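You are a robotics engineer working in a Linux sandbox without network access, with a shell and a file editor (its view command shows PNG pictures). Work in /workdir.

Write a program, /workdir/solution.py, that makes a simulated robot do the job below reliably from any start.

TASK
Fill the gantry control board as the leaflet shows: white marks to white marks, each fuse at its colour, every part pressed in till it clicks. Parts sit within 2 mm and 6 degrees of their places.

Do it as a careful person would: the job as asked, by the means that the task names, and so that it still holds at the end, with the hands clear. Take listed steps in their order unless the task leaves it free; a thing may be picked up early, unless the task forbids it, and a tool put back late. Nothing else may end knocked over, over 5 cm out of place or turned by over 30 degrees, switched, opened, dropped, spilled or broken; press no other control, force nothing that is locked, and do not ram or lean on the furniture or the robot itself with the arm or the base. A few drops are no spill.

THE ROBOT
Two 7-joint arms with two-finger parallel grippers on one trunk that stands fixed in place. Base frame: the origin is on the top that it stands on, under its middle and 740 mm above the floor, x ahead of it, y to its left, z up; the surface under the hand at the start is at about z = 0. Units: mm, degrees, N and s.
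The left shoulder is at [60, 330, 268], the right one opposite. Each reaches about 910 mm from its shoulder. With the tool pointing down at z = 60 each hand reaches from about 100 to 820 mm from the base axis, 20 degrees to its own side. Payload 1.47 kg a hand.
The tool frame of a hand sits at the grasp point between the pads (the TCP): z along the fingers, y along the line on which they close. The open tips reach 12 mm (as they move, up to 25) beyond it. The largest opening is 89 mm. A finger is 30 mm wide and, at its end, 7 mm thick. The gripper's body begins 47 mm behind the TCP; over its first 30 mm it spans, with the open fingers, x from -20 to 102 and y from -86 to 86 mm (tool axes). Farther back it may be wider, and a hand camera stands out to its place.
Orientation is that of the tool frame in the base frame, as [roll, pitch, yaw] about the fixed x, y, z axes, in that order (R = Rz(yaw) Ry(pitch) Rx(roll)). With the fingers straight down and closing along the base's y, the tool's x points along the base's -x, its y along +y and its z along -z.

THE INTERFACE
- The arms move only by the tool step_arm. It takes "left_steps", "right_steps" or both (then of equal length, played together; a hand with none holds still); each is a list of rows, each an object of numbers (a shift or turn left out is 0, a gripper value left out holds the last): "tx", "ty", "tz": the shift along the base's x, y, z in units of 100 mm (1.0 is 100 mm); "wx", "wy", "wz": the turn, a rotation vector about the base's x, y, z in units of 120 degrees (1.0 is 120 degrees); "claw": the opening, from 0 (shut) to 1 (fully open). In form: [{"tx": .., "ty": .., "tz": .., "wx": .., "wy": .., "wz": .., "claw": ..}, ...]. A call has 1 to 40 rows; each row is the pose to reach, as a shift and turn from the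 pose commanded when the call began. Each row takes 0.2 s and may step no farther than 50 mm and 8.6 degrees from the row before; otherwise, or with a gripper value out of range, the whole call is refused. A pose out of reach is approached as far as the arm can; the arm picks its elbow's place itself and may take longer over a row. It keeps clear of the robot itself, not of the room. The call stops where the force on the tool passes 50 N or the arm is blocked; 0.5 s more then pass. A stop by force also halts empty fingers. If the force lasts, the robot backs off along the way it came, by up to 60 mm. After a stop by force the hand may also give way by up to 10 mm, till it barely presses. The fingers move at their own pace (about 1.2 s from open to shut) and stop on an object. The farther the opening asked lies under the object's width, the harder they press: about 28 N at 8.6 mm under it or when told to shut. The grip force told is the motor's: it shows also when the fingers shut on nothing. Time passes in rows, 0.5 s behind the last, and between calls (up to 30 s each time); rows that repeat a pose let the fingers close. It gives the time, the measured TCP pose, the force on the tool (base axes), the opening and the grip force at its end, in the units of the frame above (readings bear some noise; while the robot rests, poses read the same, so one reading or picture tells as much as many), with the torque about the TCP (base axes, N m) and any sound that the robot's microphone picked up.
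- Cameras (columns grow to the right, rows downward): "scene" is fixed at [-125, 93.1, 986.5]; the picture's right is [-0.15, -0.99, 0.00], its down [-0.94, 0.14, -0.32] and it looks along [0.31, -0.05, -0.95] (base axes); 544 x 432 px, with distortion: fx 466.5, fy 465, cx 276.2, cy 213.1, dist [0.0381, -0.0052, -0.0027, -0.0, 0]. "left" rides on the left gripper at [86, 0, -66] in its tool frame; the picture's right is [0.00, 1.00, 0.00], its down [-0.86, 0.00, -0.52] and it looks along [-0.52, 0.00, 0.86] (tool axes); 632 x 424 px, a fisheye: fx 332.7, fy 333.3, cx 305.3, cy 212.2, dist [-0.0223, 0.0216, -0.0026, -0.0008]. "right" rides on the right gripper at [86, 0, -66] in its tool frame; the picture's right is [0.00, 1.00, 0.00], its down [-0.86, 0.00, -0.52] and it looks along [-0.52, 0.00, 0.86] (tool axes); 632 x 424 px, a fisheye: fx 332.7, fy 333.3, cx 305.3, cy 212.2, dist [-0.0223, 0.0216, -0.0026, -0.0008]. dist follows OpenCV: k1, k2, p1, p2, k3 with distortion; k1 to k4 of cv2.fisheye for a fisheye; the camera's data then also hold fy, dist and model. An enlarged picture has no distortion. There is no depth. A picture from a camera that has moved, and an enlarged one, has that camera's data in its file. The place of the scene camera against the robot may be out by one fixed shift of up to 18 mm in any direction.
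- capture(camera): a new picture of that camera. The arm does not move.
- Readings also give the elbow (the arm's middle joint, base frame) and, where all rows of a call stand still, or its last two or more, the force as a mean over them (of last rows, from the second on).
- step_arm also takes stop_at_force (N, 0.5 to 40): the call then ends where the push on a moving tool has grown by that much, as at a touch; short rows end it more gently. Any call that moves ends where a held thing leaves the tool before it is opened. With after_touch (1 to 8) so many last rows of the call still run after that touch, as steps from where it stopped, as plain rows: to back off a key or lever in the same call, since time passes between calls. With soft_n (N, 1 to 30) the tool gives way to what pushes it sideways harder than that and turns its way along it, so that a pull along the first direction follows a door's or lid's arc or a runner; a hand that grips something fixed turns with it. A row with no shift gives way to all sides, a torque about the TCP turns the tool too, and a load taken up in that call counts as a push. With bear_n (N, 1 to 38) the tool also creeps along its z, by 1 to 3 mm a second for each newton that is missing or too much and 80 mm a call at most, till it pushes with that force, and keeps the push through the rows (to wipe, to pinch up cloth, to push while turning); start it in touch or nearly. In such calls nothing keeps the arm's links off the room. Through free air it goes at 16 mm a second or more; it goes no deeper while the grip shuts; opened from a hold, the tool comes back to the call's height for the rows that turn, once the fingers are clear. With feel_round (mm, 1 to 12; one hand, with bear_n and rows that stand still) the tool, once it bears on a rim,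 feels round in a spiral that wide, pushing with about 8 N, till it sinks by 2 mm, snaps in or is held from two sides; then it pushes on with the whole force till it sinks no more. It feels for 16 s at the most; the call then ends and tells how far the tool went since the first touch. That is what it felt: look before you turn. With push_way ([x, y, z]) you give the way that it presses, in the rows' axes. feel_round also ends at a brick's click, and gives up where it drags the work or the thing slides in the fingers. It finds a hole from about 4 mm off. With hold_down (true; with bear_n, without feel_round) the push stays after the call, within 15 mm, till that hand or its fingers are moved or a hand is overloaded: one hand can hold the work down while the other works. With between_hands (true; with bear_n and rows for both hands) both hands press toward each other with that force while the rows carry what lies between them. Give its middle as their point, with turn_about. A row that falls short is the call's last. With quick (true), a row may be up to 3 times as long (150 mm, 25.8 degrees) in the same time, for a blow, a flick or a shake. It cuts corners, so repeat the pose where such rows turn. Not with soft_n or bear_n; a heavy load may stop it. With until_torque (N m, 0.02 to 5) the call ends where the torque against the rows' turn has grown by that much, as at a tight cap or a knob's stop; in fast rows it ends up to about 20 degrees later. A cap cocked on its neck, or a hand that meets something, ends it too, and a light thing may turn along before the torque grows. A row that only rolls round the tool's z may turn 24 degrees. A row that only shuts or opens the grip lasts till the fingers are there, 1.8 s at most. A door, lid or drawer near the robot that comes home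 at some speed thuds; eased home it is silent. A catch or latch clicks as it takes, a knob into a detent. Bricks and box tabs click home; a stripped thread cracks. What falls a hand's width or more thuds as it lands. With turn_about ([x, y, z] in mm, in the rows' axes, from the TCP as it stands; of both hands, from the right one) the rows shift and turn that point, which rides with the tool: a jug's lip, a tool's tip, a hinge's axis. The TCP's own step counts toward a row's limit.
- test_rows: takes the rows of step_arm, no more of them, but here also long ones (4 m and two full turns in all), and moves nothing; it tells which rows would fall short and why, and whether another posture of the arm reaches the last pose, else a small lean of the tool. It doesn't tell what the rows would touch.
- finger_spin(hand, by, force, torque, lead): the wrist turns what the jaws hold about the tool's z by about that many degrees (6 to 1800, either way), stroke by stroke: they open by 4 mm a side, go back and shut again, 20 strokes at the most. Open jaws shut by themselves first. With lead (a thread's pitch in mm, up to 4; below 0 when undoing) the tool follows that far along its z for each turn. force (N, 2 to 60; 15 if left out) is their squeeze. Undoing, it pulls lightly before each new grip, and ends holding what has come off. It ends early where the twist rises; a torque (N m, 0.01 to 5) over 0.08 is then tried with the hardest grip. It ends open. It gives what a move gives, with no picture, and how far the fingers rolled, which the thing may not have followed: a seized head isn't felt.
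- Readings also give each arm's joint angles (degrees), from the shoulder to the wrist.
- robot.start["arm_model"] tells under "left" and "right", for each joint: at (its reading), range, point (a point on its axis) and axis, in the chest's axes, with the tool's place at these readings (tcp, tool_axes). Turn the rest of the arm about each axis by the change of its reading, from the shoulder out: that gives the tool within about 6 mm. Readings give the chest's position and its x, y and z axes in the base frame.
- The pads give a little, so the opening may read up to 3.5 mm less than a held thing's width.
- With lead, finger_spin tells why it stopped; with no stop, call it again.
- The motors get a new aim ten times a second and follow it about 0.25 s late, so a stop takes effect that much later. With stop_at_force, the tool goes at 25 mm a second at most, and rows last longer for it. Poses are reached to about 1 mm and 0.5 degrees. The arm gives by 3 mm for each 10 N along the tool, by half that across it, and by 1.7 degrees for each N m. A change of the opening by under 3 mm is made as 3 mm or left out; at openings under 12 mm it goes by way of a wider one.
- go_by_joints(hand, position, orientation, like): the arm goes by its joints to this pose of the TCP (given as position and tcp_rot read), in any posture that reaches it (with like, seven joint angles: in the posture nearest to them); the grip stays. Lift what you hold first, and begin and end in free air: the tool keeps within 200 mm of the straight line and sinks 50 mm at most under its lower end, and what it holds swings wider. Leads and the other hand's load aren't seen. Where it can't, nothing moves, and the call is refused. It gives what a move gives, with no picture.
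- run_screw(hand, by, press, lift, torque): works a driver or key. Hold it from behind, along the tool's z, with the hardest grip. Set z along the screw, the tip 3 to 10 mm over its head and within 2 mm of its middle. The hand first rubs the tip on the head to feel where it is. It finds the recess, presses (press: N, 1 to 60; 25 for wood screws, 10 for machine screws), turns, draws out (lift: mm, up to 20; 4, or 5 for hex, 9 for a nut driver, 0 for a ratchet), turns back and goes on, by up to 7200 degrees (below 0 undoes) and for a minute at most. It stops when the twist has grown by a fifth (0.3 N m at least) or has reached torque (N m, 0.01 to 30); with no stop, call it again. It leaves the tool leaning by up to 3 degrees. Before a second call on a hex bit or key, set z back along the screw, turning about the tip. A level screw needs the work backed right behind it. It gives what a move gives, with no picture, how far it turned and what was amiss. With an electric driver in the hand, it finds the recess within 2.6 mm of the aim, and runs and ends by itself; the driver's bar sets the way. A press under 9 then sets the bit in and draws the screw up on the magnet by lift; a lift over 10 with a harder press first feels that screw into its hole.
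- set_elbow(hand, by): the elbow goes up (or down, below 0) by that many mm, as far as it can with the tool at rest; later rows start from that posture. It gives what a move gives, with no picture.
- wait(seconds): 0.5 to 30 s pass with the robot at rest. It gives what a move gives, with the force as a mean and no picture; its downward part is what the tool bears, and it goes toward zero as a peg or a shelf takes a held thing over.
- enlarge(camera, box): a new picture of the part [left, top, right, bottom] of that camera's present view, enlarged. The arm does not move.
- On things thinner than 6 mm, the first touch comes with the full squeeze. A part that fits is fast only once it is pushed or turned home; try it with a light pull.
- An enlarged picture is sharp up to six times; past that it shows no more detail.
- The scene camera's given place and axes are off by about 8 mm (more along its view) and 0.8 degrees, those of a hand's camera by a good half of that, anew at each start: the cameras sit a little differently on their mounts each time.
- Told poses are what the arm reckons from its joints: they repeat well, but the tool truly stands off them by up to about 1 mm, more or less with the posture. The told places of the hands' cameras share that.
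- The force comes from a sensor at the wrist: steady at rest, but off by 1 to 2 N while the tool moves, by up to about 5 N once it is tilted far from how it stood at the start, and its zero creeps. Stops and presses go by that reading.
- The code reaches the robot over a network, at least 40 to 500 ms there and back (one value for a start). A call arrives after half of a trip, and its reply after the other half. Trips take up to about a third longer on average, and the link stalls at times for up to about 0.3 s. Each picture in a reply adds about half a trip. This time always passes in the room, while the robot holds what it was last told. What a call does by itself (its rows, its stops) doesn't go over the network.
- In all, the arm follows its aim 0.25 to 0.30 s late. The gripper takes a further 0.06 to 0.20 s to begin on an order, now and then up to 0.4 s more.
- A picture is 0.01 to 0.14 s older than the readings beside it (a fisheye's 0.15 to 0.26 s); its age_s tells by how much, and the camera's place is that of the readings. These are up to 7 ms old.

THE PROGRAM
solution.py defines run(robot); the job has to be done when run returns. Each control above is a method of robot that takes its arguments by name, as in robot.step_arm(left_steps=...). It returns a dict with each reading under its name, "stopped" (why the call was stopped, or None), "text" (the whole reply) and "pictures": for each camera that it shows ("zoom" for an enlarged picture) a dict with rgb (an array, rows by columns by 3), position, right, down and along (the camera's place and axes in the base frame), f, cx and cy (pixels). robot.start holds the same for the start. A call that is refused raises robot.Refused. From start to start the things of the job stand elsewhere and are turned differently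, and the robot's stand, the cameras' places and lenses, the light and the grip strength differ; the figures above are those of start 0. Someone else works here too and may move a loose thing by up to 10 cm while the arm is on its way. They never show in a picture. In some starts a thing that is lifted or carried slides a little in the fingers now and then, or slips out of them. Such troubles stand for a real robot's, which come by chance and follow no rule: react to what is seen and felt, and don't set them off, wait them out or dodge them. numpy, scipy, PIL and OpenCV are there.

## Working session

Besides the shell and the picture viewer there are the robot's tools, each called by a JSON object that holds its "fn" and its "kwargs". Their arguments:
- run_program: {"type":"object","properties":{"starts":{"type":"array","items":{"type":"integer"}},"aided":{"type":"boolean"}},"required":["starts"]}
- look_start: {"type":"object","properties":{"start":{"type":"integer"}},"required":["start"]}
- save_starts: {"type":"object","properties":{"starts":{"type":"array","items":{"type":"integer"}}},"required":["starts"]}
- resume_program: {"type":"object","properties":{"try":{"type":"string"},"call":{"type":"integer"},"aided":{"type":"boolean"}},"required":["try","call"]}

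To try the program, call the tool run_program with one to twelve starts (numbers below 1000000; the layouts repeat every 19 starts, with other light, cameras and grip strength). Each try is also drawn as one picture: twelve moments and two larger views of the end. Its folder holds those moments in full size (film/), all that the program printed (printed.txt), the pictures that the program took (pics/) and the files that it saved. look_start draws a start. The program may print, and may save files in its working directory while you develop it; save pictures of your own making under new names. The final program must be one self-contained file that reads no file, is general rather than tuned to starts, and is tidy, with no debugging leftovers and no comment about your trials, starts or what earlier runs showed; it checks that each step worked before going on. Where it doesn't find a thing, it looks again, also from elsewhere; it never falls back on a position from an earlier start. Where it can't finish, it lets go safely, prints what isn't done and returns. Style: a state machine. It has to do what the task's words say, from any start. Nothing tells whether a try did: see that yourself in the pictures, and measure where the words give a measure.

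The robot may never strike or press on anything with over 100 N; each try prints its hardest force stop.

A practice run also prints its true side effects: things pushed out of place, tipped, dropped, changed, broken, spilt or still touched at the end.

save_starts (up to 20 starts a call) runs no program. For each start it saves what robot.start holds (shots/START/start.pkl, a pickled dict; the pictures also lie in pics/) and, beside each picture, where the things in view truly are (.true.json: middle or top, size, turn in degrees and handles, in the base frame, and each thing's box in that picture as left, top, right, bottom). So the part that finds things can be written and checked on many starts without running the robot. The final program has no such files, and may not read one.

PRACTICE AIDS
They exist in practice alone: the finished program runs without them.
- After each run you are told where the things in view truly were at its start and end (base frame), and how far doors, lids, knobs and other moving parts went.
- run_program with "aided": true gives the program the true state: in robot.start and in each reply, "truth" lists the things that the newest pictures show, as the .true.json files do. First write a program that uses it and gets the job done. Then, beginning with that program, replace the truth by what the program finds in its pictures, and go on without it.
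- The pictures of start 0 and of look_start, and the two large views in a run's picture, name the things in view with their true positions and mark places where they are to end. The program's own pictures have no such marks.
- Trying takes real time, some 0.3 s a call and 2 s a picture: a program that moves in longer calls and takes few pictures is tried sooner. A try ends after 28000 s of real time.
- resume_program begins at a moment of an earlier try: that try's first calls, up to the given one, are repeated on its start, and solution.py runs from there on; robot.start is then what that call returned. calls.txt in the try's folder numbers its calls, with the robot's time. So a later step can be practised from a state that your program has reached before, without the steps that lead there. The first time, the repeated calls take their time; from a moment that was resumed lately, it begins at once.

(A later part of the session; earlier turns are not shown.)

{"fn": "run_program", "kwargs": {"starts": [138,120,121,162,164,109,110,135,142,160,163,170]}}

```text
start 138: the program ran to its end; ended at 1131 s after 697 calls; force stops 0; side effects: none; picture: runs/058_start138/film.png
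truly, at the start (base frame, mm): purple stepper driver middle [355.0, 313.0, 12.0], turned -16.0 degrees; green terminal block middle [442.0, -41.0, 12.0], turned -24.0 degrees; purple stepper driver middle [193.0, 296.0, 12.0], turned 165.0 degrees; green terminal block middle [201.0, -116.0, 12.0], turned -103.0 degrees; purple stepper driver middle [399.0, -84.0, 12.0], turned 90.0 degrees; green terminal block middle [122.0, 57.0, 12.0], turned -170.0 degrees; red fuse middle [327.0, -95.0, 5.0], turned 90.0 degrees; blue fuse middle [191.0, -156.0, 3.0], turned 145.0 degrees; yellow fuse middle [435.0, -153.0, 3.0], turned -3.0 degrees; black relay middle [418.0, 97.0, 18.0], turned -18.0 degrees; black relay middle [233.0, 235.0, 18.0], turned 97.0 degrees; blue processor module middle [113.0, -19.0, 10.0], turned 125.0 degrees; brown capacitor middle [423.0, 35.0, 9.0], turned -162.0 degrees; control board leaflet middle [573.0, 78.0, 133.0], turned -92.0 degrees; pink parts holder middle [388.0, -232.0, 8.0], turned -84.0 degrees
truly, at the end (base frame, mm): purple stepper driver middle [301.0, 77.0, 26.0], turned -90.0 degrees; green terminal block middle [351.0, 77.0, 27.0], turned -90.0 degrees; purple stepper driver middle [301.0, 125.0, 26.0], turned -90.0 degrees; green terminal block middle [351.0, 29.0, 27.0], turned -90.0 degrees; purple stepper driver middle [301.0, 29.0, 26.0], turned -90.0 degrees; green terminal block middle [351.0, 125.0, 26.0], turned -90.0 degrees; red fuse middle [245.0, 26.0, 24.0], turned -90.0 degrees; blue fuse middle [245.0, -4.0, 24.0], turned -90.0 degrees; yellow fuse middle [245.0, -34.0, 24.0], turned -90.0 degrees; black relay middle [247.0, 76.0, 32.0], turned -90.0 degrees; black relay middle [247.0, 128.0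, 33.0], turned -90.0 degrees; blue processor module middle [317.0, -58.0, 24.0], turned -90.0 degrees; brown capacitor middle [327.0, -14.0, 34.0], turned -90.0 degrees; pink puzzle piece middle [340.0, -475.0, 16.0], turned 176.0 degrees; dark output flange middle [302.0, 550.0, 26.0], turned -80.0 degrees; white puzzle piece middle [380.0, -368.0, 16.0], turned 96.0 degrees
All parts are seated.

start 120: the program ran to its end; ended at 1267 s after 815 calls; force stops 0; side effects: none; picture: runs/058_start120/film.png
truly, at the start (base frame, mm): purple stepper driver middle [276.0, 260.0, 12.0], turned 58.0 degrees; green terminal block middle [176.0, -150.0, 12.0], turned 30.0 degrees; purple stepper driver middle [377.0, 206.0, 12.0], turned -88.0 degrees; green terminal block middle [132.0, -108.0, 12.0], turned 116.0 degrees; purple stepper driver middle [302.0, 203.0, 12.0], turned 92.0 degrees; green terminal block middle [324.0, -305.0, 12.0], turned 42.0 degrees; red fuse middle [387.0, -124.0, 12.0], turned -158.0 degrees; blue fuse middle [413.0, -202.0, 3.0], turned 91.0 degrees; yellow fuse middle [412.0, -168.0, 3.0], turned -63.0 degrees; black relay middle [155.0, 27.0, 18.0], turned -21.0 degrees; black relay middle [198.0, -81.0, 18.0], turned 177.0 degrees; blue processor module middle [541.0, 209.0, 10.0], turned 106.0 degrees; brown capacitor middle [419.0, -38.0, 9.0], turned -120.0 degrees; control board leaflet middle [550.0, -50.0, 133.0], turned -93.0 degrees; pink parts holder middle [333.0, -192.0, 8.0], turned -91.0 degrees; white puzzle piece middle [380.0, -368.0, 16.0], turned 96.0 degrees
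truly, at the end (base frame, mm): purple stepper driver middle [301.0, 77.0, 26.0], turned -90.0 degrees; green terminal block middle [351.0, 77.0, 26.0], turned -90.0 degrees; purple stepper driver middle [301.0, 125.0, 26.0], turned -90.0 degrees; green terminal block middle [351.0, 29.0, 26.0], turned -90.0 degrees; purple stepper driver middle [301.0, 29.0, 26.0], turned -90.0 degrees; green terminal block middle [351.0, 125.0, 26.0], turned -90.0 degrees; red fuse middle [245.0, 26.0, 24.0], turned -90.0 degrees; blue fuse middle [245.0, -4.0, 24.0], turned -90.0 degrees; yellow fuse middle [245.0, -34.0, 24.0], turned -90.0 degrees; black relay middle [247.0, 128.0, 32.0], turned -90.0 degrees; black relay middle [247.0, 76.0, 32.0], turned -90.0 degrees; blue processor module middle [317.0, -58.0, 25.0], turned -90.0 degrees; brown capacitor middle [327.0, -14.0, 34.0], turned -90.0 degrees; pink puzzle piece middle [340.0, -475.0, 16.0], turned 176.0 degrees; dark output flange middle [302.0, 550.0, 26.0], turned -80.0 degrees; white puzzle piece middle [380.0, -368.0, 16.0], turned 96.0 degrees
MOTOR X: the left hand was stopped (left hand): the held thing left the tool; the commanded pose is now the measured one.
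All parts are seated.

start 121: the program ran to its end; ended at 1070 s after 694 calls; force stops 0; side effects: none; picture: runs/058_start121/film.png
truly, at the start (base frame, mm): purple stepper driver middle [276.0, 221.0, 12.0], turned -140.0 degrees; green terminal block middle [291.0, -161.0, 12.0], turned 135.0 degrees; purple stepper driver middle [470.0, 6.0, 12.0], turned -80.0 degrees; green terminal block middle [236.0, -298.0, 12.0], turned -48.0 degrees; purple stepper driver middle [206.0, 307.0, 12.0], turned -68.0 degrees; green terminal block middle [475.0, -43.0, 12.0], turned 38.0 degrees; red fuse middle [511.0, -202.0, 3.0], turned -121.0 degrees; blue fuse middle [449.0, -230.0, 3.0], turned 100.0 degrees; yellow fuse middle [307.0, -258.0, 3.0], turned 178.0 degrees; black relay middle [360.0, 256.0, 18.0], turned 98.0 degrees; black relay middle [221.0, 237.0, 18.0], turned -107.0 degrees; blue processor module middle [337.0, 363.0, 10.0], turned -145.0 degrees; brown capacitor middle [218.0, -111.0, 9.0], turned 179.0 degrees; control board leaflet middle [621.0, 48.0, 133.0], turned -91.0 degrees; pink parts holder middle [385.0, -195.0, 8.0], turned -90.0 degrees; white puzzle piece middle [430.0, -368.0, 16.0], turned 96.0 degrees
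truly, at the end (base frame, mm): purple stepper driver middle [351.0, 77.0, 26.0], turned -90.0 degrees; green terminal block middle [401.0, 77.0, 26.0], turned -90.0 degrees; purple stepper driver middle [351.0, 125.0, 26.0], turned -90.0 degrees; green terminal block middle [401.0, 125.0, 26.0], turned -90.0 degrees; purple stepper driver middle [351.0, 29.0, 26.0], turned -90.0 degrees; green terminal block middle [401.0, 29.0, 27.0], turned -90.0 degrees; red fuse middle [295.0, 26.0, 24.0], turned -90.0 degrees; blue fuse middle [295.0, -4.0, 24.0], turned -90.0 degrees; yellow fuse middle [295.0, -34.0, 24.0], turned -90.0 degrees; black relay middle [297.0, 128.0, 32.0], turned -90.0 degrees; black relay middle [297.0, 76.0, 32.0], turned -90.0 degrees; blue processor module middle [367.0, -58.0, 24.0], turned -90.0 degrees; brown capacitor middle [377.0, -14.0, 34.0], turned -90.0 degrees; dark output flange middle [352.0, 550.0, 26.0], turned -80.0 degrees; pink puzzle piece middle [390.0, -475.0, 16.0], turned 176.0 degrees; red puzzle piece middle [280.0, -480.0, 16.0], turned 10.0 degrees
All parts are seated.

start 162: the program ran to its end; ended at 1242 s after 790 calls; force stops 0; side effects: none; picture: runs/058_start162/film.png
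truly, at the start (base frame, mm): purple stepper driver middle [368.0, 296.0, 12.0], turned 140.0 degrees; green terminal block middle [404.0, 232.0, 12.0], turned -155.0 degrees; purple stepper driver middle [505.0, 360.0, 12.0], turned 71.0 degrees; green terminal block middle [233.0, -256.0, 12.0], turned -86.0 degrees; purple stepper driver middle [219.0, 368.0, 12.0], turned 177.0 degrees; green terminal block middle [403.0, -8.0, 7.0], turned 101.0 degrees; red fuse middle [350.0, -24.0, 15.0], turned 87.0 degrees; blue fuse middle [171.0, -1.0, 3.0], turned 95.0 degrees; yellow fuse middle [190.0, -140.0, 3.0], turned 123.0 degrees; black relay middle [122.0, 221.0, 18.0], turned 117.0 degrees; black relay middle [325.0, 370.0, 18.0], turned 136.0 degrees; blue processor module middle [144.0, 126.0, 10.0], turned 23.0 degrees; brown capacitor middle [141.0, -6.0, 9.0], turned -86.0 degrees; control board leaflet middle [534.0, 75.0, 133.0], turned -90.0 degrees; pink parts holder middle [335.0, -145.0, 8.0], turned -90.0 degrees; white puzzle piece middle [380.0, -318.0, 16.0], turned 96.0 degrees
truly, at the end (base frame, mm): purple stepper driver middle [301.0, 175.0, 26.0], turned -90.0 degrees; green terminal block middle [351.0, 175.0, 26.0], turned -90.0 degrees; purple stepper driver middle [301.0, 79.0, 26.0], turned -91.0 degrees; green terminal block middle [351.0, 79.0, 26.0], turned -90.0 degrees; purple stepper driver middle [301.0, 127.0, 26.0], turned -90.0 degrees; green terminal block middle [351.0, 127.0, 26.0], turned -90.0 degrees; red fuse middle [245.0, 76.0, 24.0], turned 90.0 degrees; blue fuse middle [245.0, 46.0, 24.0], turned -90.0 degrees; yellow fuse middle [245.0, 16.0, 24.0], turned -90.0 degrees; black relay middle [247.0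, 126.0, 32.0], turned -90.0 degrees; black relay middle [247.0, 178.0, 32.0], turned -90.0 degrees; blue processor module middle [317.0, -8.0, 24.0], turned -90.0 degrees; brown capacitor middle [327.0, 36.0, 34.0], turned -90.0 degrees; pink puzzle piece middle [340.0, -425.0, 16.0], turned 176.0 degrees; white puzzle piece middle [380.0, -318.0, 16.0], turned 96.0 degrees; dark output flange middle [302.0, 600.0, 26.0], turned -80.0 degrees
PROCESSOR: the right hand was stopped (right hand): the held thing left the tool; the commanded pose is now the measured one.
MOTOR Y: the terminal block has shifted in the right hand.
10 A: the red fuse has shifted in the left hand.
All parts are seated.

start 164: the program ran to its end; ended at 1142 s after 784 calls; force stops 0; side effects: none; picture: runs/058_start164/film.png
truly, at the start (base frame, mm): purple stepper driver middle [361.0, 370.0, 12.0], turned 34.0 degrees; green terminal block middle [92.0, 123.0, 12.0], turned -109.0 degrees; purple stepper driver middle [234.0, 372.0, 12.0], turned -178.0 degrees; green terminal block middle [79.0, 232.0, 12.0], turned 113.0 degrees; purple stepper driver middle [322.0, 439.0, 12.0], turned 77.0 degrees; green terminal block middle [143.0, 65.0, 7.0], turned -80.0 degrees; red fuse middle [300.0, 58.0, 7.0], turned 92.0 degrees; blue fuse middle [345.0, 81.0, 3.0], turned -89.0 degrees; yellow fuse middle [235.0, -22.0, 3.0], turned 36.0 degrees; black relay middle [314.0, 379.0, 18.0], turned 16.0 degrees; black relay middle [278.0, 496.0, 18.0], turned 35.0 degrees; blue processor module middle [54.0, 448.0, 10.0], turned 133.0 degrees; brown capacitor middle [116.0, -93.0, 9.0], turned 114.0 degrees; control board leaflet middle [504.0, 207.0, 133.0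], turned -88.0 degrees; pink parts holder middle [175.0, -41.0, 8.0], turned -65.0 degrees; white puzzle piece middle [330.0, -218.0, 16.0], turned 96.0 degrees
truly, at the end (base frame, mm): purple stepper driver middle [251.0, 227.0, 26.0], turned -90.0 degrees; green terminal block middle [301.0, 227.0, 27.0], turned -90.0 degrees; purple stepper driver middle [251.0, 179.0, 26.0], turned -90.0 degrees; green terminal block middle [301.0, 179.0, 27.0], turned -90.0 degrees; purple stepper driver middle [251.0, 275.0, 26.0], turned -90.0 degrees; green terminal block middle [301.0, 275.0, 27.0], turned -90.0 degrees; red fuse middle [195.0, 176.0, 24.0], turned 90.0 degrees; blue fuse middle [195.0, 146.0, 24.0], turned -90.0 degrees; yellow fuse middle [195.0, 116.0, 24.0], turned 90.0 degrees; black relay middle [197.0, 226.0, 32.0], turned -90.0 degrees; black relay middle [197.0, 278.0, 32.0], turned -90.0 degrees; blue processor module middle [267.0, 92.0, 24.0], turned -90.0 degrees; brown capacitor middle [277.0, 136.0, 34.0], turned -90.0 degrees; wooden puzzle frame middle [265.0, -490.0, 9.0], turned -90.0 degrees; pink puzzle piece middle [290.0, -325.0, 16.0], turned 176.0 degrees; control board leaflet middle [504.0, 207.0, 133.0], turned -88.0 degrees
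All parts are seated.

start 109: the program ran to its end; ended at 932 s after 625 calls; force stops 0; side effects: none; picture: runs/058_start109/film.png
truly, at the start (base frame, mm): purple stepper driver middle [290.0, 300.0, 12.0], turned 122.0 degrees; green terminal block middle [385.0, -107.0, 12.0], turned -46.0 degrees; purple stepper driver middle [196.0, 135.0, 12.0], turned -40.0 degrees; green terminal block middle [489.0, -269.0, 12.0], turned -50.0 degrees; purple stepper driver middle [403.0, 250.0, 12.0], turned -115.0 degrees; green terminal block middle [459.0, -65.0, 12.0], turned -29.0 degrees; red fuse middle [300.0, -148.0, 3.0], turned 171.0 degrees; blue fuse middle [259.0, -240.0, 3.0], turned -24.0 degrees; yellow fuse middle [386.0, -297.0, 3.0], turned -99.0 degrees; black relay middle [171.0, 83.0, 18.0], turned -144.0 degrees; black relay middle [420.0, 313.0, 18.0], turned 136.0 degrees; blue processor module middle [481.0, 35.0, 10.0], turned -132.0 degrees; brown capacitor middle [490.0, -221.0, 9.0], turned 141.0 degrees; control board leaflet middle [630.0, 51.0, 133.0], turned -91.0 degrees; pink parts holder middle [385.0, -195.0, 8.0], turned -90.0 degrees; green puzzle piece middle [295.0, -368.0, 16.0], turned -8.0 degrees
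truly, at the end (base frame, mm): purple stepper driver middle [351.0, 125.0, 26.0], turned -90.0 degrees; green terminal block middle [401.0, 29.0, 26.0], turned -90.0 degrees; purple stepper driver middle [351.0, 77.0, 26.0], turned -89.0 degrees; green terminal block middle [401.0, 77.0, 26.0], turned -90.0 degrees; purple stepper driver middle [351.0, 29.0, 26.0], turned -90.0 degrees; green terminal block middle [401.0, 125.0, 26.0], turned -90.0 degrees; red fuse middle [295.0, 26.0, 24.0], turned 90.0 degrees; blue fuse middle [295.0, -4.0, 24.0], turned -90.0 degrees; yellow fuse middle [295.0, -34.0, 24.0], turned 90.0 degrees; black relay middle [297.0, 76.0, 32.0], turned -90.0 degrees; black relay middle [297.0, 128.0, 32.0], turned -90.0 degrees; blue processor module middle [367.0, -58.0, 24.0], turned -90.0 degrees; brown capacitor middle [377.0, -14.0, 34.0], turned -90.0 degrees; dark output flange middle [352.0, 550.0, 26.0], turned -80.0 degrees; pink puzzle piece middle [390.0, -475.0, 16.0], turned 176.0 degrees; red puzzle piece middle [280.0, -480.0, 16.0], turned 10.0 degrees
All parts are seated.

start 110: the program ran to its end; ended at 1159 s after 716 calls; force stops 0; side effects: none; picture: runs/058_start110/film.png
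truly, at the start (base frame, mm): purple stepper driver middle [374.0, 273.0, 12.0], turned -66.0 degrees; green terminal block middle [170.0, -125.0, 12.0], turned -2.0 degrees; purple stepper driver middle [394.0, 204.0, 12.0], turned -146.0 degrees; green terminal block middle [440.0, -168.0, 12.0], turned -65.0 degrees; purple stepper driver middle [420.0, -102.0, 12.0], turned 179.0 degrees; green terminal block middle [181.0, -62.0, 7.0], turned 78.0 degrees; red fuse middle [246.0, -121.0, 3.0], turned 126.0 degrees; blue fuse middle [178.0, -307.0, 3.0], turned -52.0 degrees; yellow fuse middle [160.0, -170.0, 3.0], turned -160.0 degrees; black relay middle [127.0, 92.0, 18.0], turned 164.0 degrees; black relay middle [237.0, 321.0, 18.0], turned 163.0 degrees; blue processor module middle [441.0, 43.0, 10.0], turned -45.0 degrees; brown capacitor middle [402.0, -298.0, 9.0], turned 85.0 degrees; pink parts holder middle [335.0, -195.0, 8.0], turned -90.0 degrees; control board leaflet middle [582.0, 28.0, 133.0], turned -90.0 degrees; white puzzle piece middle [380.0, -368.0, 16.0], turned 96.0 degrees
truly, at the end (base frame, mm): purple stepper driver middle [301.0, 77.0, 26.0], turned -90.0 degrees; green terminal block middle [351.0, 77.0, 26.0], turned -90.0 degrees; purple stepper driver middle [301.0, 125.0, 26.0], turned -90.0 degrees; green terminal block middle [351.0, 29.0, 26.0], turned -90.0 degrees; purple stepper driver middle [301.0, 29.0, 26.0], turned -90.0 degrees; green terminal block middle [351.0, 125.0, 26.0], turned -90.0 degrees; red fuse middle [245.0, 26.0, 24.0], turned -90.0 degrees; blue fuse middle [245.0, -4.0, 24.0], turned -90.0 degrees; yellow fuse middle [245.0, -34.0, 24.0], turned -90.0 degrees; black relay middle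 [247.0, 76.0, 32.0], turned -90.0 degrees; black relay middle [247.0, 128.0, 32.0], turned -90.0 degrees; blue processor module middle [317.0, -58.0, 24.0], turned -90.0 degrees; brown capacitor middle [327.0, -14.0, 34.0], turned -90.0 degrees; pink puzzle piece middle [340.0, -475.0, 16.0], turned 176.0 degrees; dark output flange middle [302.0, 550.0, 26.0], turned -80.0 degrees; white puzzle piece middle [380.0, -368.0, 16.0], turned 96.0 degrees
10 A: the red fuse has shifted in the left hand.
All parts are seated.

start 135: the program ran to its end; ended at 1109 s after 639 calls; force stops 0; side effects: none; picture: runs/058_start135/film.png
truly, at the start (base frame, mm): purple stepper driver middle [358.0, 300.0, 12.0], turned -124.0 degrees; green terminal block middle [140.0, -220.0, 12.0], turned 13.0 degrees; purple stepper driver middle [228.0, 243.0, 12.0], turned 150.0 degrees; green terminal block middle [404.0, -42.0, 12.0], turned 135.0 degrees; purple stepper driver middle [163.0, 160.0, 12.0], turned 71.0 degrees; green terminal block middle [411.0, 86.0, 12.0], turned -14.0 degrees; red fuse middle [230.0, -127.0, 3.0], turned -50.0 degrees; blue fuse middle [364.0, -93.0, 6.0], turned 90.0 degrees; yellow fuse middle [466.0, -203.0, 3.0], turned 54.0 degrees; black relay middle [311.0, 236.0, 18.0], turned -142.0 degrees; black relay middle [297.0, 292.0, 18.0], turned -50.0 degrees; blue processor module middle [337.0, 373.0, 10.0], turned -17.0 degrees; brown capacitor middle [456.0, -258.0, 9.0], turned 26.0 degrees; pink parts holder middle [335.0, -195.0, 8.0], turned -90.0 degrees; control board leaflet middle [576.0, 56.0, 133.0], turned -91.0 degrees; white puzzle piece middle [380.0, -368.0, 16.0], turned 96.0 degrees
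truly, at the end (base frame, mm): purple stepper driver middle [301.0, 125.0, 26.0], turned -90.0 degrees; green terminal block middle [351.0, 29.0, 27.0], turned -90.0 degrees; purple stepper driver middle [301.0, 77.0, 26.0], turned -90.0 degrees; green terminal block middle [351.0, 77.0, 26.0], turned -90.0 degrees; purple stepper driver middle [301.0, 29.0, 26.0], turned -90.0 degrees; green terminal block middle [351.0, 125.0, 26.0], turned -90.0 degrees; red fuse middle [245.0, 26.0, 24.0], turned -90.0 degrees; blue fuse middle [245.0, -4.0, 24.0], turned -90.0 degrees; yellow fuse middle [245.0, -34.0, 24.0], turned -90.0 degrees; black relay middle [247.0, 76.0, 32.0], turned -90.0 degrees; black relay middle [247.0, 128.0, 32.0], turned -90.0 degrees; blue processor module middle [317.0, -58.0, 24.0], turned -90.0 degrees; brown capacitor middle [326.0, -14.0, 34.0], turned -90.0 degrees; pink puzzle piece middle [340.0, -475.0, 16.0], turned 176.0 degrees; dark output flange middle [302.0, 550.0, 26.0], turned -80.0 degrees; white puzzle piece middle [380.0, -368.0, 16.0], turned 96.0 degrees
All parts are seated.

start 142: the program ran to its end; ended at 1139 s after 727 calls; force stops 0; side effects: none; picture: runs/058_start142/film.png
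truly, at the start (base frame, mm): purple stepper driver middle [327.0, 309.0, 12.0], turned 8.0 degrees; green terminal block middle [84.0, -26.0, 12.0], turned -132.0 degrees; purple stepper driver middle [393.0, 114.0, 12.0], turned 21.0 degrees; green terminal block middle [413.0, -264.0, 12.0], turned -66.0 degrees; purple stepper driver middle [403.0, -93.0, 12.0], turned 169.0 degrees; green terminal block middle [265.0, -179.0, 7.0], turned -77.0 degrees; red fuse middle [243.0, -75.0, 15.0], turned 65.0 degrees; blue fuse middle [155.0, -174.0, 3.0], turned -57.0 degrees; yellow fuse middle [227.0, -146.0, 3.0], turned -110.0 degrees; black relay middle [417.0, 238.0, 18.0], turned -179.0 degrees; black relay middle [172.0, 221.0, 18.0], turned -2.0 degrees; blue processor module middle [282.0, 271.0, 10.0], turned -168.0 degrees; brown capacitor middle [202.0, -239.0, 9.0], turned -26.0 degrees; pink parts holder middle [335.0, -195.0, 8.0], turned -90.0 degrees; white puzzle piece middle [380.0, -368.0, 16.0], turned 96.0 degrees; green puzzle piece middle [245.0, -368.0, 16.0], turned -8.0 degrees
truly, at the end (base frame, mm): purple stepper driver middle [301.0, 125.0, 26.0], turned -90.0 degrees; green terminal block middle [351.0, 77.0, 27.0], turned -90.0 degrees; purple stepper driver middle [301.0, 29.0, 26.0], turned -90.0 degrees; green terminal block middle [351.0, 125.0, 26.0], turned -90.0 degrees; purple stepper driver middle [301.0, 77.0, 26.0], turned -90.0 degrees; green terminal block middle [351.0, 29.0, 26.0], turned -90.0 degrees; red fuse middle [245.0, 26.0, 24.0], turned -90.0 degrees; blue fuse middle [245.0, -4.0, 24.0], turned -90.0 degrees; yellow fuse middle [245.0, -34.0, 24.0], turned -90.0 degrees; black relay middle [247.0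, 128.0, 32.0], turned -90.0 degrees; black relay middle [247.0, 76.0, 32.0], turned -90.0 degrees; blue processor module middle [317.0, -58.0, 24.0], turned -90.0 degrees; brown capacitor middle [327.0, -14.0, 34.0], turned -90.0 degrees; pink puzzle piece middle [340.0, -475.0, 16.0], turned 176.0 degrees; dark output flange middle [302.0, 550.0, 26.0], turned -80.0 degrees; white puzzle piece middle [380.0, -368.0, 16.0], turned 96.0 degrees
All parts are seated.

start 160: the program ran to its end; ended at 1250 s after 715 calls; force stops 0; side effects: none; picture: runs/058_start160/film.png
truly, at the start (base frame, mm): purple stepper driver middle [334.0, 371.0, 12.0], turned 17.0 degrees; green terminal block middle [560.0, -120.0, 12.0], turned -26.0 degrees; purple stepper driver middle [183.0, 269.0, 12.0], turned -90.0 degrees; green terminal block middle [240.0, 47.0, 12.0], turned -63.0 degrees; purple stepper driver middle [245.0, 354.0, 12.0], turned 112.0 degrees; green terminal block middle [466.0, 145.0, 12.0], turned 179.0 degrees; red fuse middle [401.0, 76.0, 15.0], turned 108.0 degrees; blue fuse middle [338.0, 61.0, 8.0], turned 90.0 degrees; yellow fuse middle [461.0, 87.0, 3.0], turned 17.0 degrees; black relay middle [319.0, 431.0, 18.0], turned 30.0 degrees; black relay middle [150.0, 402.0, 18.0], turned -94.0 degrees; blue processor module middle [434.0, 384.0, 10.0], turned -53.0 degrees; brown capacitor middle [202.0, -56.0, 9.0], turned 170.0 degrees; control board leaflet middle [607.0, 129.0, 133.0], turned -89.0 degrees; pink parts holder middle [385.0, -45.0, 8.0], turned -90.0 degrees; white puzzle piece middle [430.0, -218.0, 16.0], turned 96.0 degrees
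truly, at the end (base frame, mm): purple stepper driver middle [351.0, 275.0, 26.0], turned -90.0 degrees; green terminal block middle [401.0, 179.0, 26.0], turned -90.0 degrees; purple stepper driver middle [351.0, 179.0, 26.0], turned -89.0 degrees; green terminal block middle [401.0, 275.0, 26.0], turned -90.0 degrees; purple stepper driver middle [351.0, 227.0, 26.0], turned -90.0 degrees; green terminal block middle [401.0, 227.0, 26.0], turned -90.0 degrees; red fuse middle [295.0, 176.0, 24.0], turned 90.0 degrees; blue fuse middle [295.0, 146.0, 24.0], turned 90.0 degrees; yellow fuse middle [295.0, 116.0, 24.0], turned -90.0 degrees; black relay middle [297.0, 226.0, 32.0], turned -90.0 degrees; black relay middle [297.0, 279.0, 33.0], turned -90.0 degrees; blue processor module middle [367.0, 92.0, 24.0], turned -90.0 degrees; brown capacitor middle [377.0, 136.0, 34.0], turned -90.0 degrees; wooden puzzle frame middle [365.0, -490.0, 9.0], turned -90.0 degrees; pink puzzle piece middle [390.0, -325.0, 16.0], turned 176.0 degrees; red puzzle piece middle [280.0, -330.0, 16.0], turned 10.0 degrees
2200 uF: the right hand was stopped (right hand): the held thing left the tool; the commanded pose is now the measured one.
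All parts are seated.

start 163: the program ran to its end; ended at 1066 s after 616 calls; force stops 0; side effects: none; picture: runs/058_start163/film.png
truly, at the start (base frame, mm): purple stepper driver middle [354.0, 202.0, 12.0], turned -26.0 degrees; green terminal block middle [474.0, -51.0, 12.0], turned -173.0 degrees; purple stepper driver middle [503.0, 283.0, 12.0], turned -67.0 degrees; green terminal block middle [491.0, -273.0, 12.0], turned 93.0 degrees; purple stepper driver middle [247.0, -29.0, 12.0], turned -146.0 degrees; green terminal block middle [396.0, -304.0, 12.0], turned 160.0 degrees; red fuse middle [480.0, -141.0, 3.0], turned -176.0 degrees; blue fuse middle [545.0, -214.0, 3.0], turned 23.0 degrees; yellow fuse middle [375.0, -194.0, 19.0], turned -88.0 degrees; black relay middle [179.0, 64.0, 18.0], turned 93.0 degrees; black relay middle [113.0, 258.0, 18.0], turned -75.0 degrees; blue processor module middle [223.0, 299.0, 10.0], turned 61.0 degrees; brown capacitor middle [233.0, 1.0, 9.0], turned 60.0 degrees; white puzzle piece middle [430.0, -368.0, 16.0], turned 96.0 degrees; control board leaflet middle [619.0, 42.0, 133.0], turned -91.0 degrees; pink parts holder middle [399.0, -185.0, 8.0], turned -88.0 degrees
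truly, at the end (base frame, mm): purple stepper driver middle [351.0, 77.0, 26.0], turned -90.0 degrees; green terminal block middle [401.0, 77.0, 26.0], turned -90.0 degrees; purple stepper driver middle [351.0, 125.0, 26.0], turned -90.0 degrees; green terminal block middle [401.0, 125.0, 26.0], turned -90.0 degrees; purple stepper driver middle [351.0, 29.0, 26.0], turned -90.0 degrees; green terminal block middle [401.0, 29.0, 26.0], turned -90.0 degrees; red fuse middle [295.0, 26.0, 24.0], turned -90.0 degrees; blue fuse middle [295.0, -4.0, 24.0], turned -90.0 degrees; yellow fuse middle [295.0, -34.0, 24.0], turned 90.0 degrees; black relay middle [297.0, 128.0, 32.0], turned -90.0 degrees; black relay middle [297.0, 75.0, 33.0], turned -90.0 degrees; blue processor module middle [367.0, -58.0, 24.0], turned -90.0 degrees; brown capacitor middle [377.0, -14.0, 34.0], turned -90.0 degrees; dark output flange middle [352.0, 550.0, 26.0], turned -80.0 degrees; pink puzzle piece middle [390.0, -475.0, 16.0], turned 176.0 degrees; red puzzle piece middle [280.0, -480.0, 16.0], turned 10.0 degrees
All parts are seated.

start 170: the program ran to its end; ended at 990 s after 686 calls; force stops 0; side effects: none; picture: runs/058_start170/film.png
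truly, at the start (base frame, mm): purple stepper driver middle [178.0, 349.0, 12.0], turned -52.0 degrees; green terminal block middle [187.0, -49.0, 12.0], turned -104.0 degrees; purple stepper driver middle [409.0, 443.0, 12.0], turned 10.0 degrees; green terminal block middle [172.0, 81.0, 12.0], turned 130.0 degrees; purple stepper driver middle [204.0, 167.0, 12.0], turned 4.0 degrees; green terminal block middle [464.0, -120.0, 12.0], turned -53.0 degrees; red fuse middle [216.0, 9.0, 3.0], turned 142.0 degrees; blue fuse middle [330.0, -31.0, 9.0], turned -32.0 degrees; yellow fuse middle [314.0, -110.0, 3.0], turned 143.0 degrees; black relay middle [229.0, 318.0, 18.0], turned -4.0 degrees; black relay middle [340.0, 401.0, 18.0], turned -38.0 degrees; blue processor module middle [153.0, 426.0, 10.0], turned -107.0 degrees; brown capacitor middle [491.0, 78.0, 9.0], turned 56.0 degrees; control board leaflet middle [604.0, 89.0, 133.0], turned -90.0 degrees; pink parts holder middle [385.0, -95.0, 8.0], turned -90.0 degrees; dark output flange middle [352.0, 650.0, 26.0], turned -80.0 degrees
truly, at the end (base frame, mm): purple stepper driver middle [351.0, 177.0, 26.0], turned -90.0 degrees; green terminal block middle [401.0, 129.0, 26.0], turned -90.0 degrees; purple stepper driver middle [351.0, 225.0, 26.0], turned -90.0 degrees; green terminal block middle [401.0, 225.0, 26.0], turned -90.0 degrees; purple stepper driver middle [351.0, 129.0, 26.0], turned -89.0 degrees; green terminal block middle [401.0, 177.0, 26.0], turned -90.0 degrees; red fuse middle [295.0, 126.0, 24.0], turned -90.0 degrees; blue fuse middle [295.0, 96.0, 24.0], turned -90.0 degrees; yellow fuse middle [295.0, 66.0, 24.0], turned -90.0 degrees; black relay middle [297.0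, 228.0, 32.0], turned -90.0 degrees; black relay middle [297.0, 176.0, 32.0], turned -90.0 degrees; blue processor module middle [367.0, 42.0, 24.0], turned -90.0 degrees; brown capacitor middle [377.0, 86.0, 34.0], turned -90.0 degrees; pink puzzle piece middle [390.0, -375.0, 16.0], turned 176.0 degrees; wooden puzzle frame middle [365.0, -540.0, 9.0], turned -90.0 degrees; red puzzle piece middle [280.0, -380.0, 16.0], turned 10.0 degrees
All parts are seated.
```

```bash
cd /workdir; cmp solution.py /tmp/solution_057.py && echo same; python3 - <<'EOF'
import ast,re,collections
s=open('solution.py').read(); t=ast.parse(s)
names=collections.Counter(re.findall(r'[A-Za-z_]\w*',s))
defs=[n.name for n in ast.walk(t) if isinstance(n,(ast.FunctionDef,ast.ClassDef))]
defs+=[x.id for n in t.body if isinstance(n,ast.Assign) for tg in n.targets for x in ast.walk(tg) if isinstance(x,ast.Name)]
defs+=[(a.asname or a.name).split('.')[0] for n in t.body if isinstance(n,(ast.Import,ast.ImportFrom)) for a in n.names]
print('unused',[d for d in defs if names[d]<2 and not d.startswith('__')])
print('longest line',max(map(len,s.splitlines())))
EOF
grep -n -i "truth\|trial\|debug\|todo\|earlier\|layout\|print(" solution.py; sed -n 1,32p solution.py
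```

```text
same
unused []
longest line 130
751:            trial = np.r_[0, 0, 0, 0, roll, bend]
753:            options.append((direction @ flange - abs(roll) / 3000, trial[4], trial[5]))
2543:                print(f'{self.socket.name if self.socket else "Survey"}: {trouble}.')
2752:            print(f'{self.socket.name} is passed over.')
2762:                print(f'Finish: {trouble}.')
2764:        print('Not done: ' + ', '.join(missing) if missing else 'All parts are seated.')
"""Fill the gantry control board as its leaflet shows.

Parts are found by colour and measured by fitting their shapes to the edges in
the hand cameras' pictures. A part that lies on its side is passed from hand to
hand, so that every part goes into its socket from straight above. Lengths are
in mm, angles in degrees unless a name says otherwise, poses are 4 x 4 matrices.
"""
import itertools
import warnings
from dataclasses import dataclass, field, replace
from functools import cached_property, lru_cache, partial

import cv2
import numpy as np
from scipy.optimize import least_squares
from scipy.sparse.csgraph import dijkstra
from scipy.spatial.transform import Rotation

X, Y, Z = np.eye(3)


# ---------------------------------------------------------------- geometry

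def unit(v):
    v = np.asarray(v, float)
    return v / np.maximum(np.linalg.norm(v, axis=-1, keepdims=True), 1e-12)


def norm(v):
    return float(np.linalg.norm(v))
```

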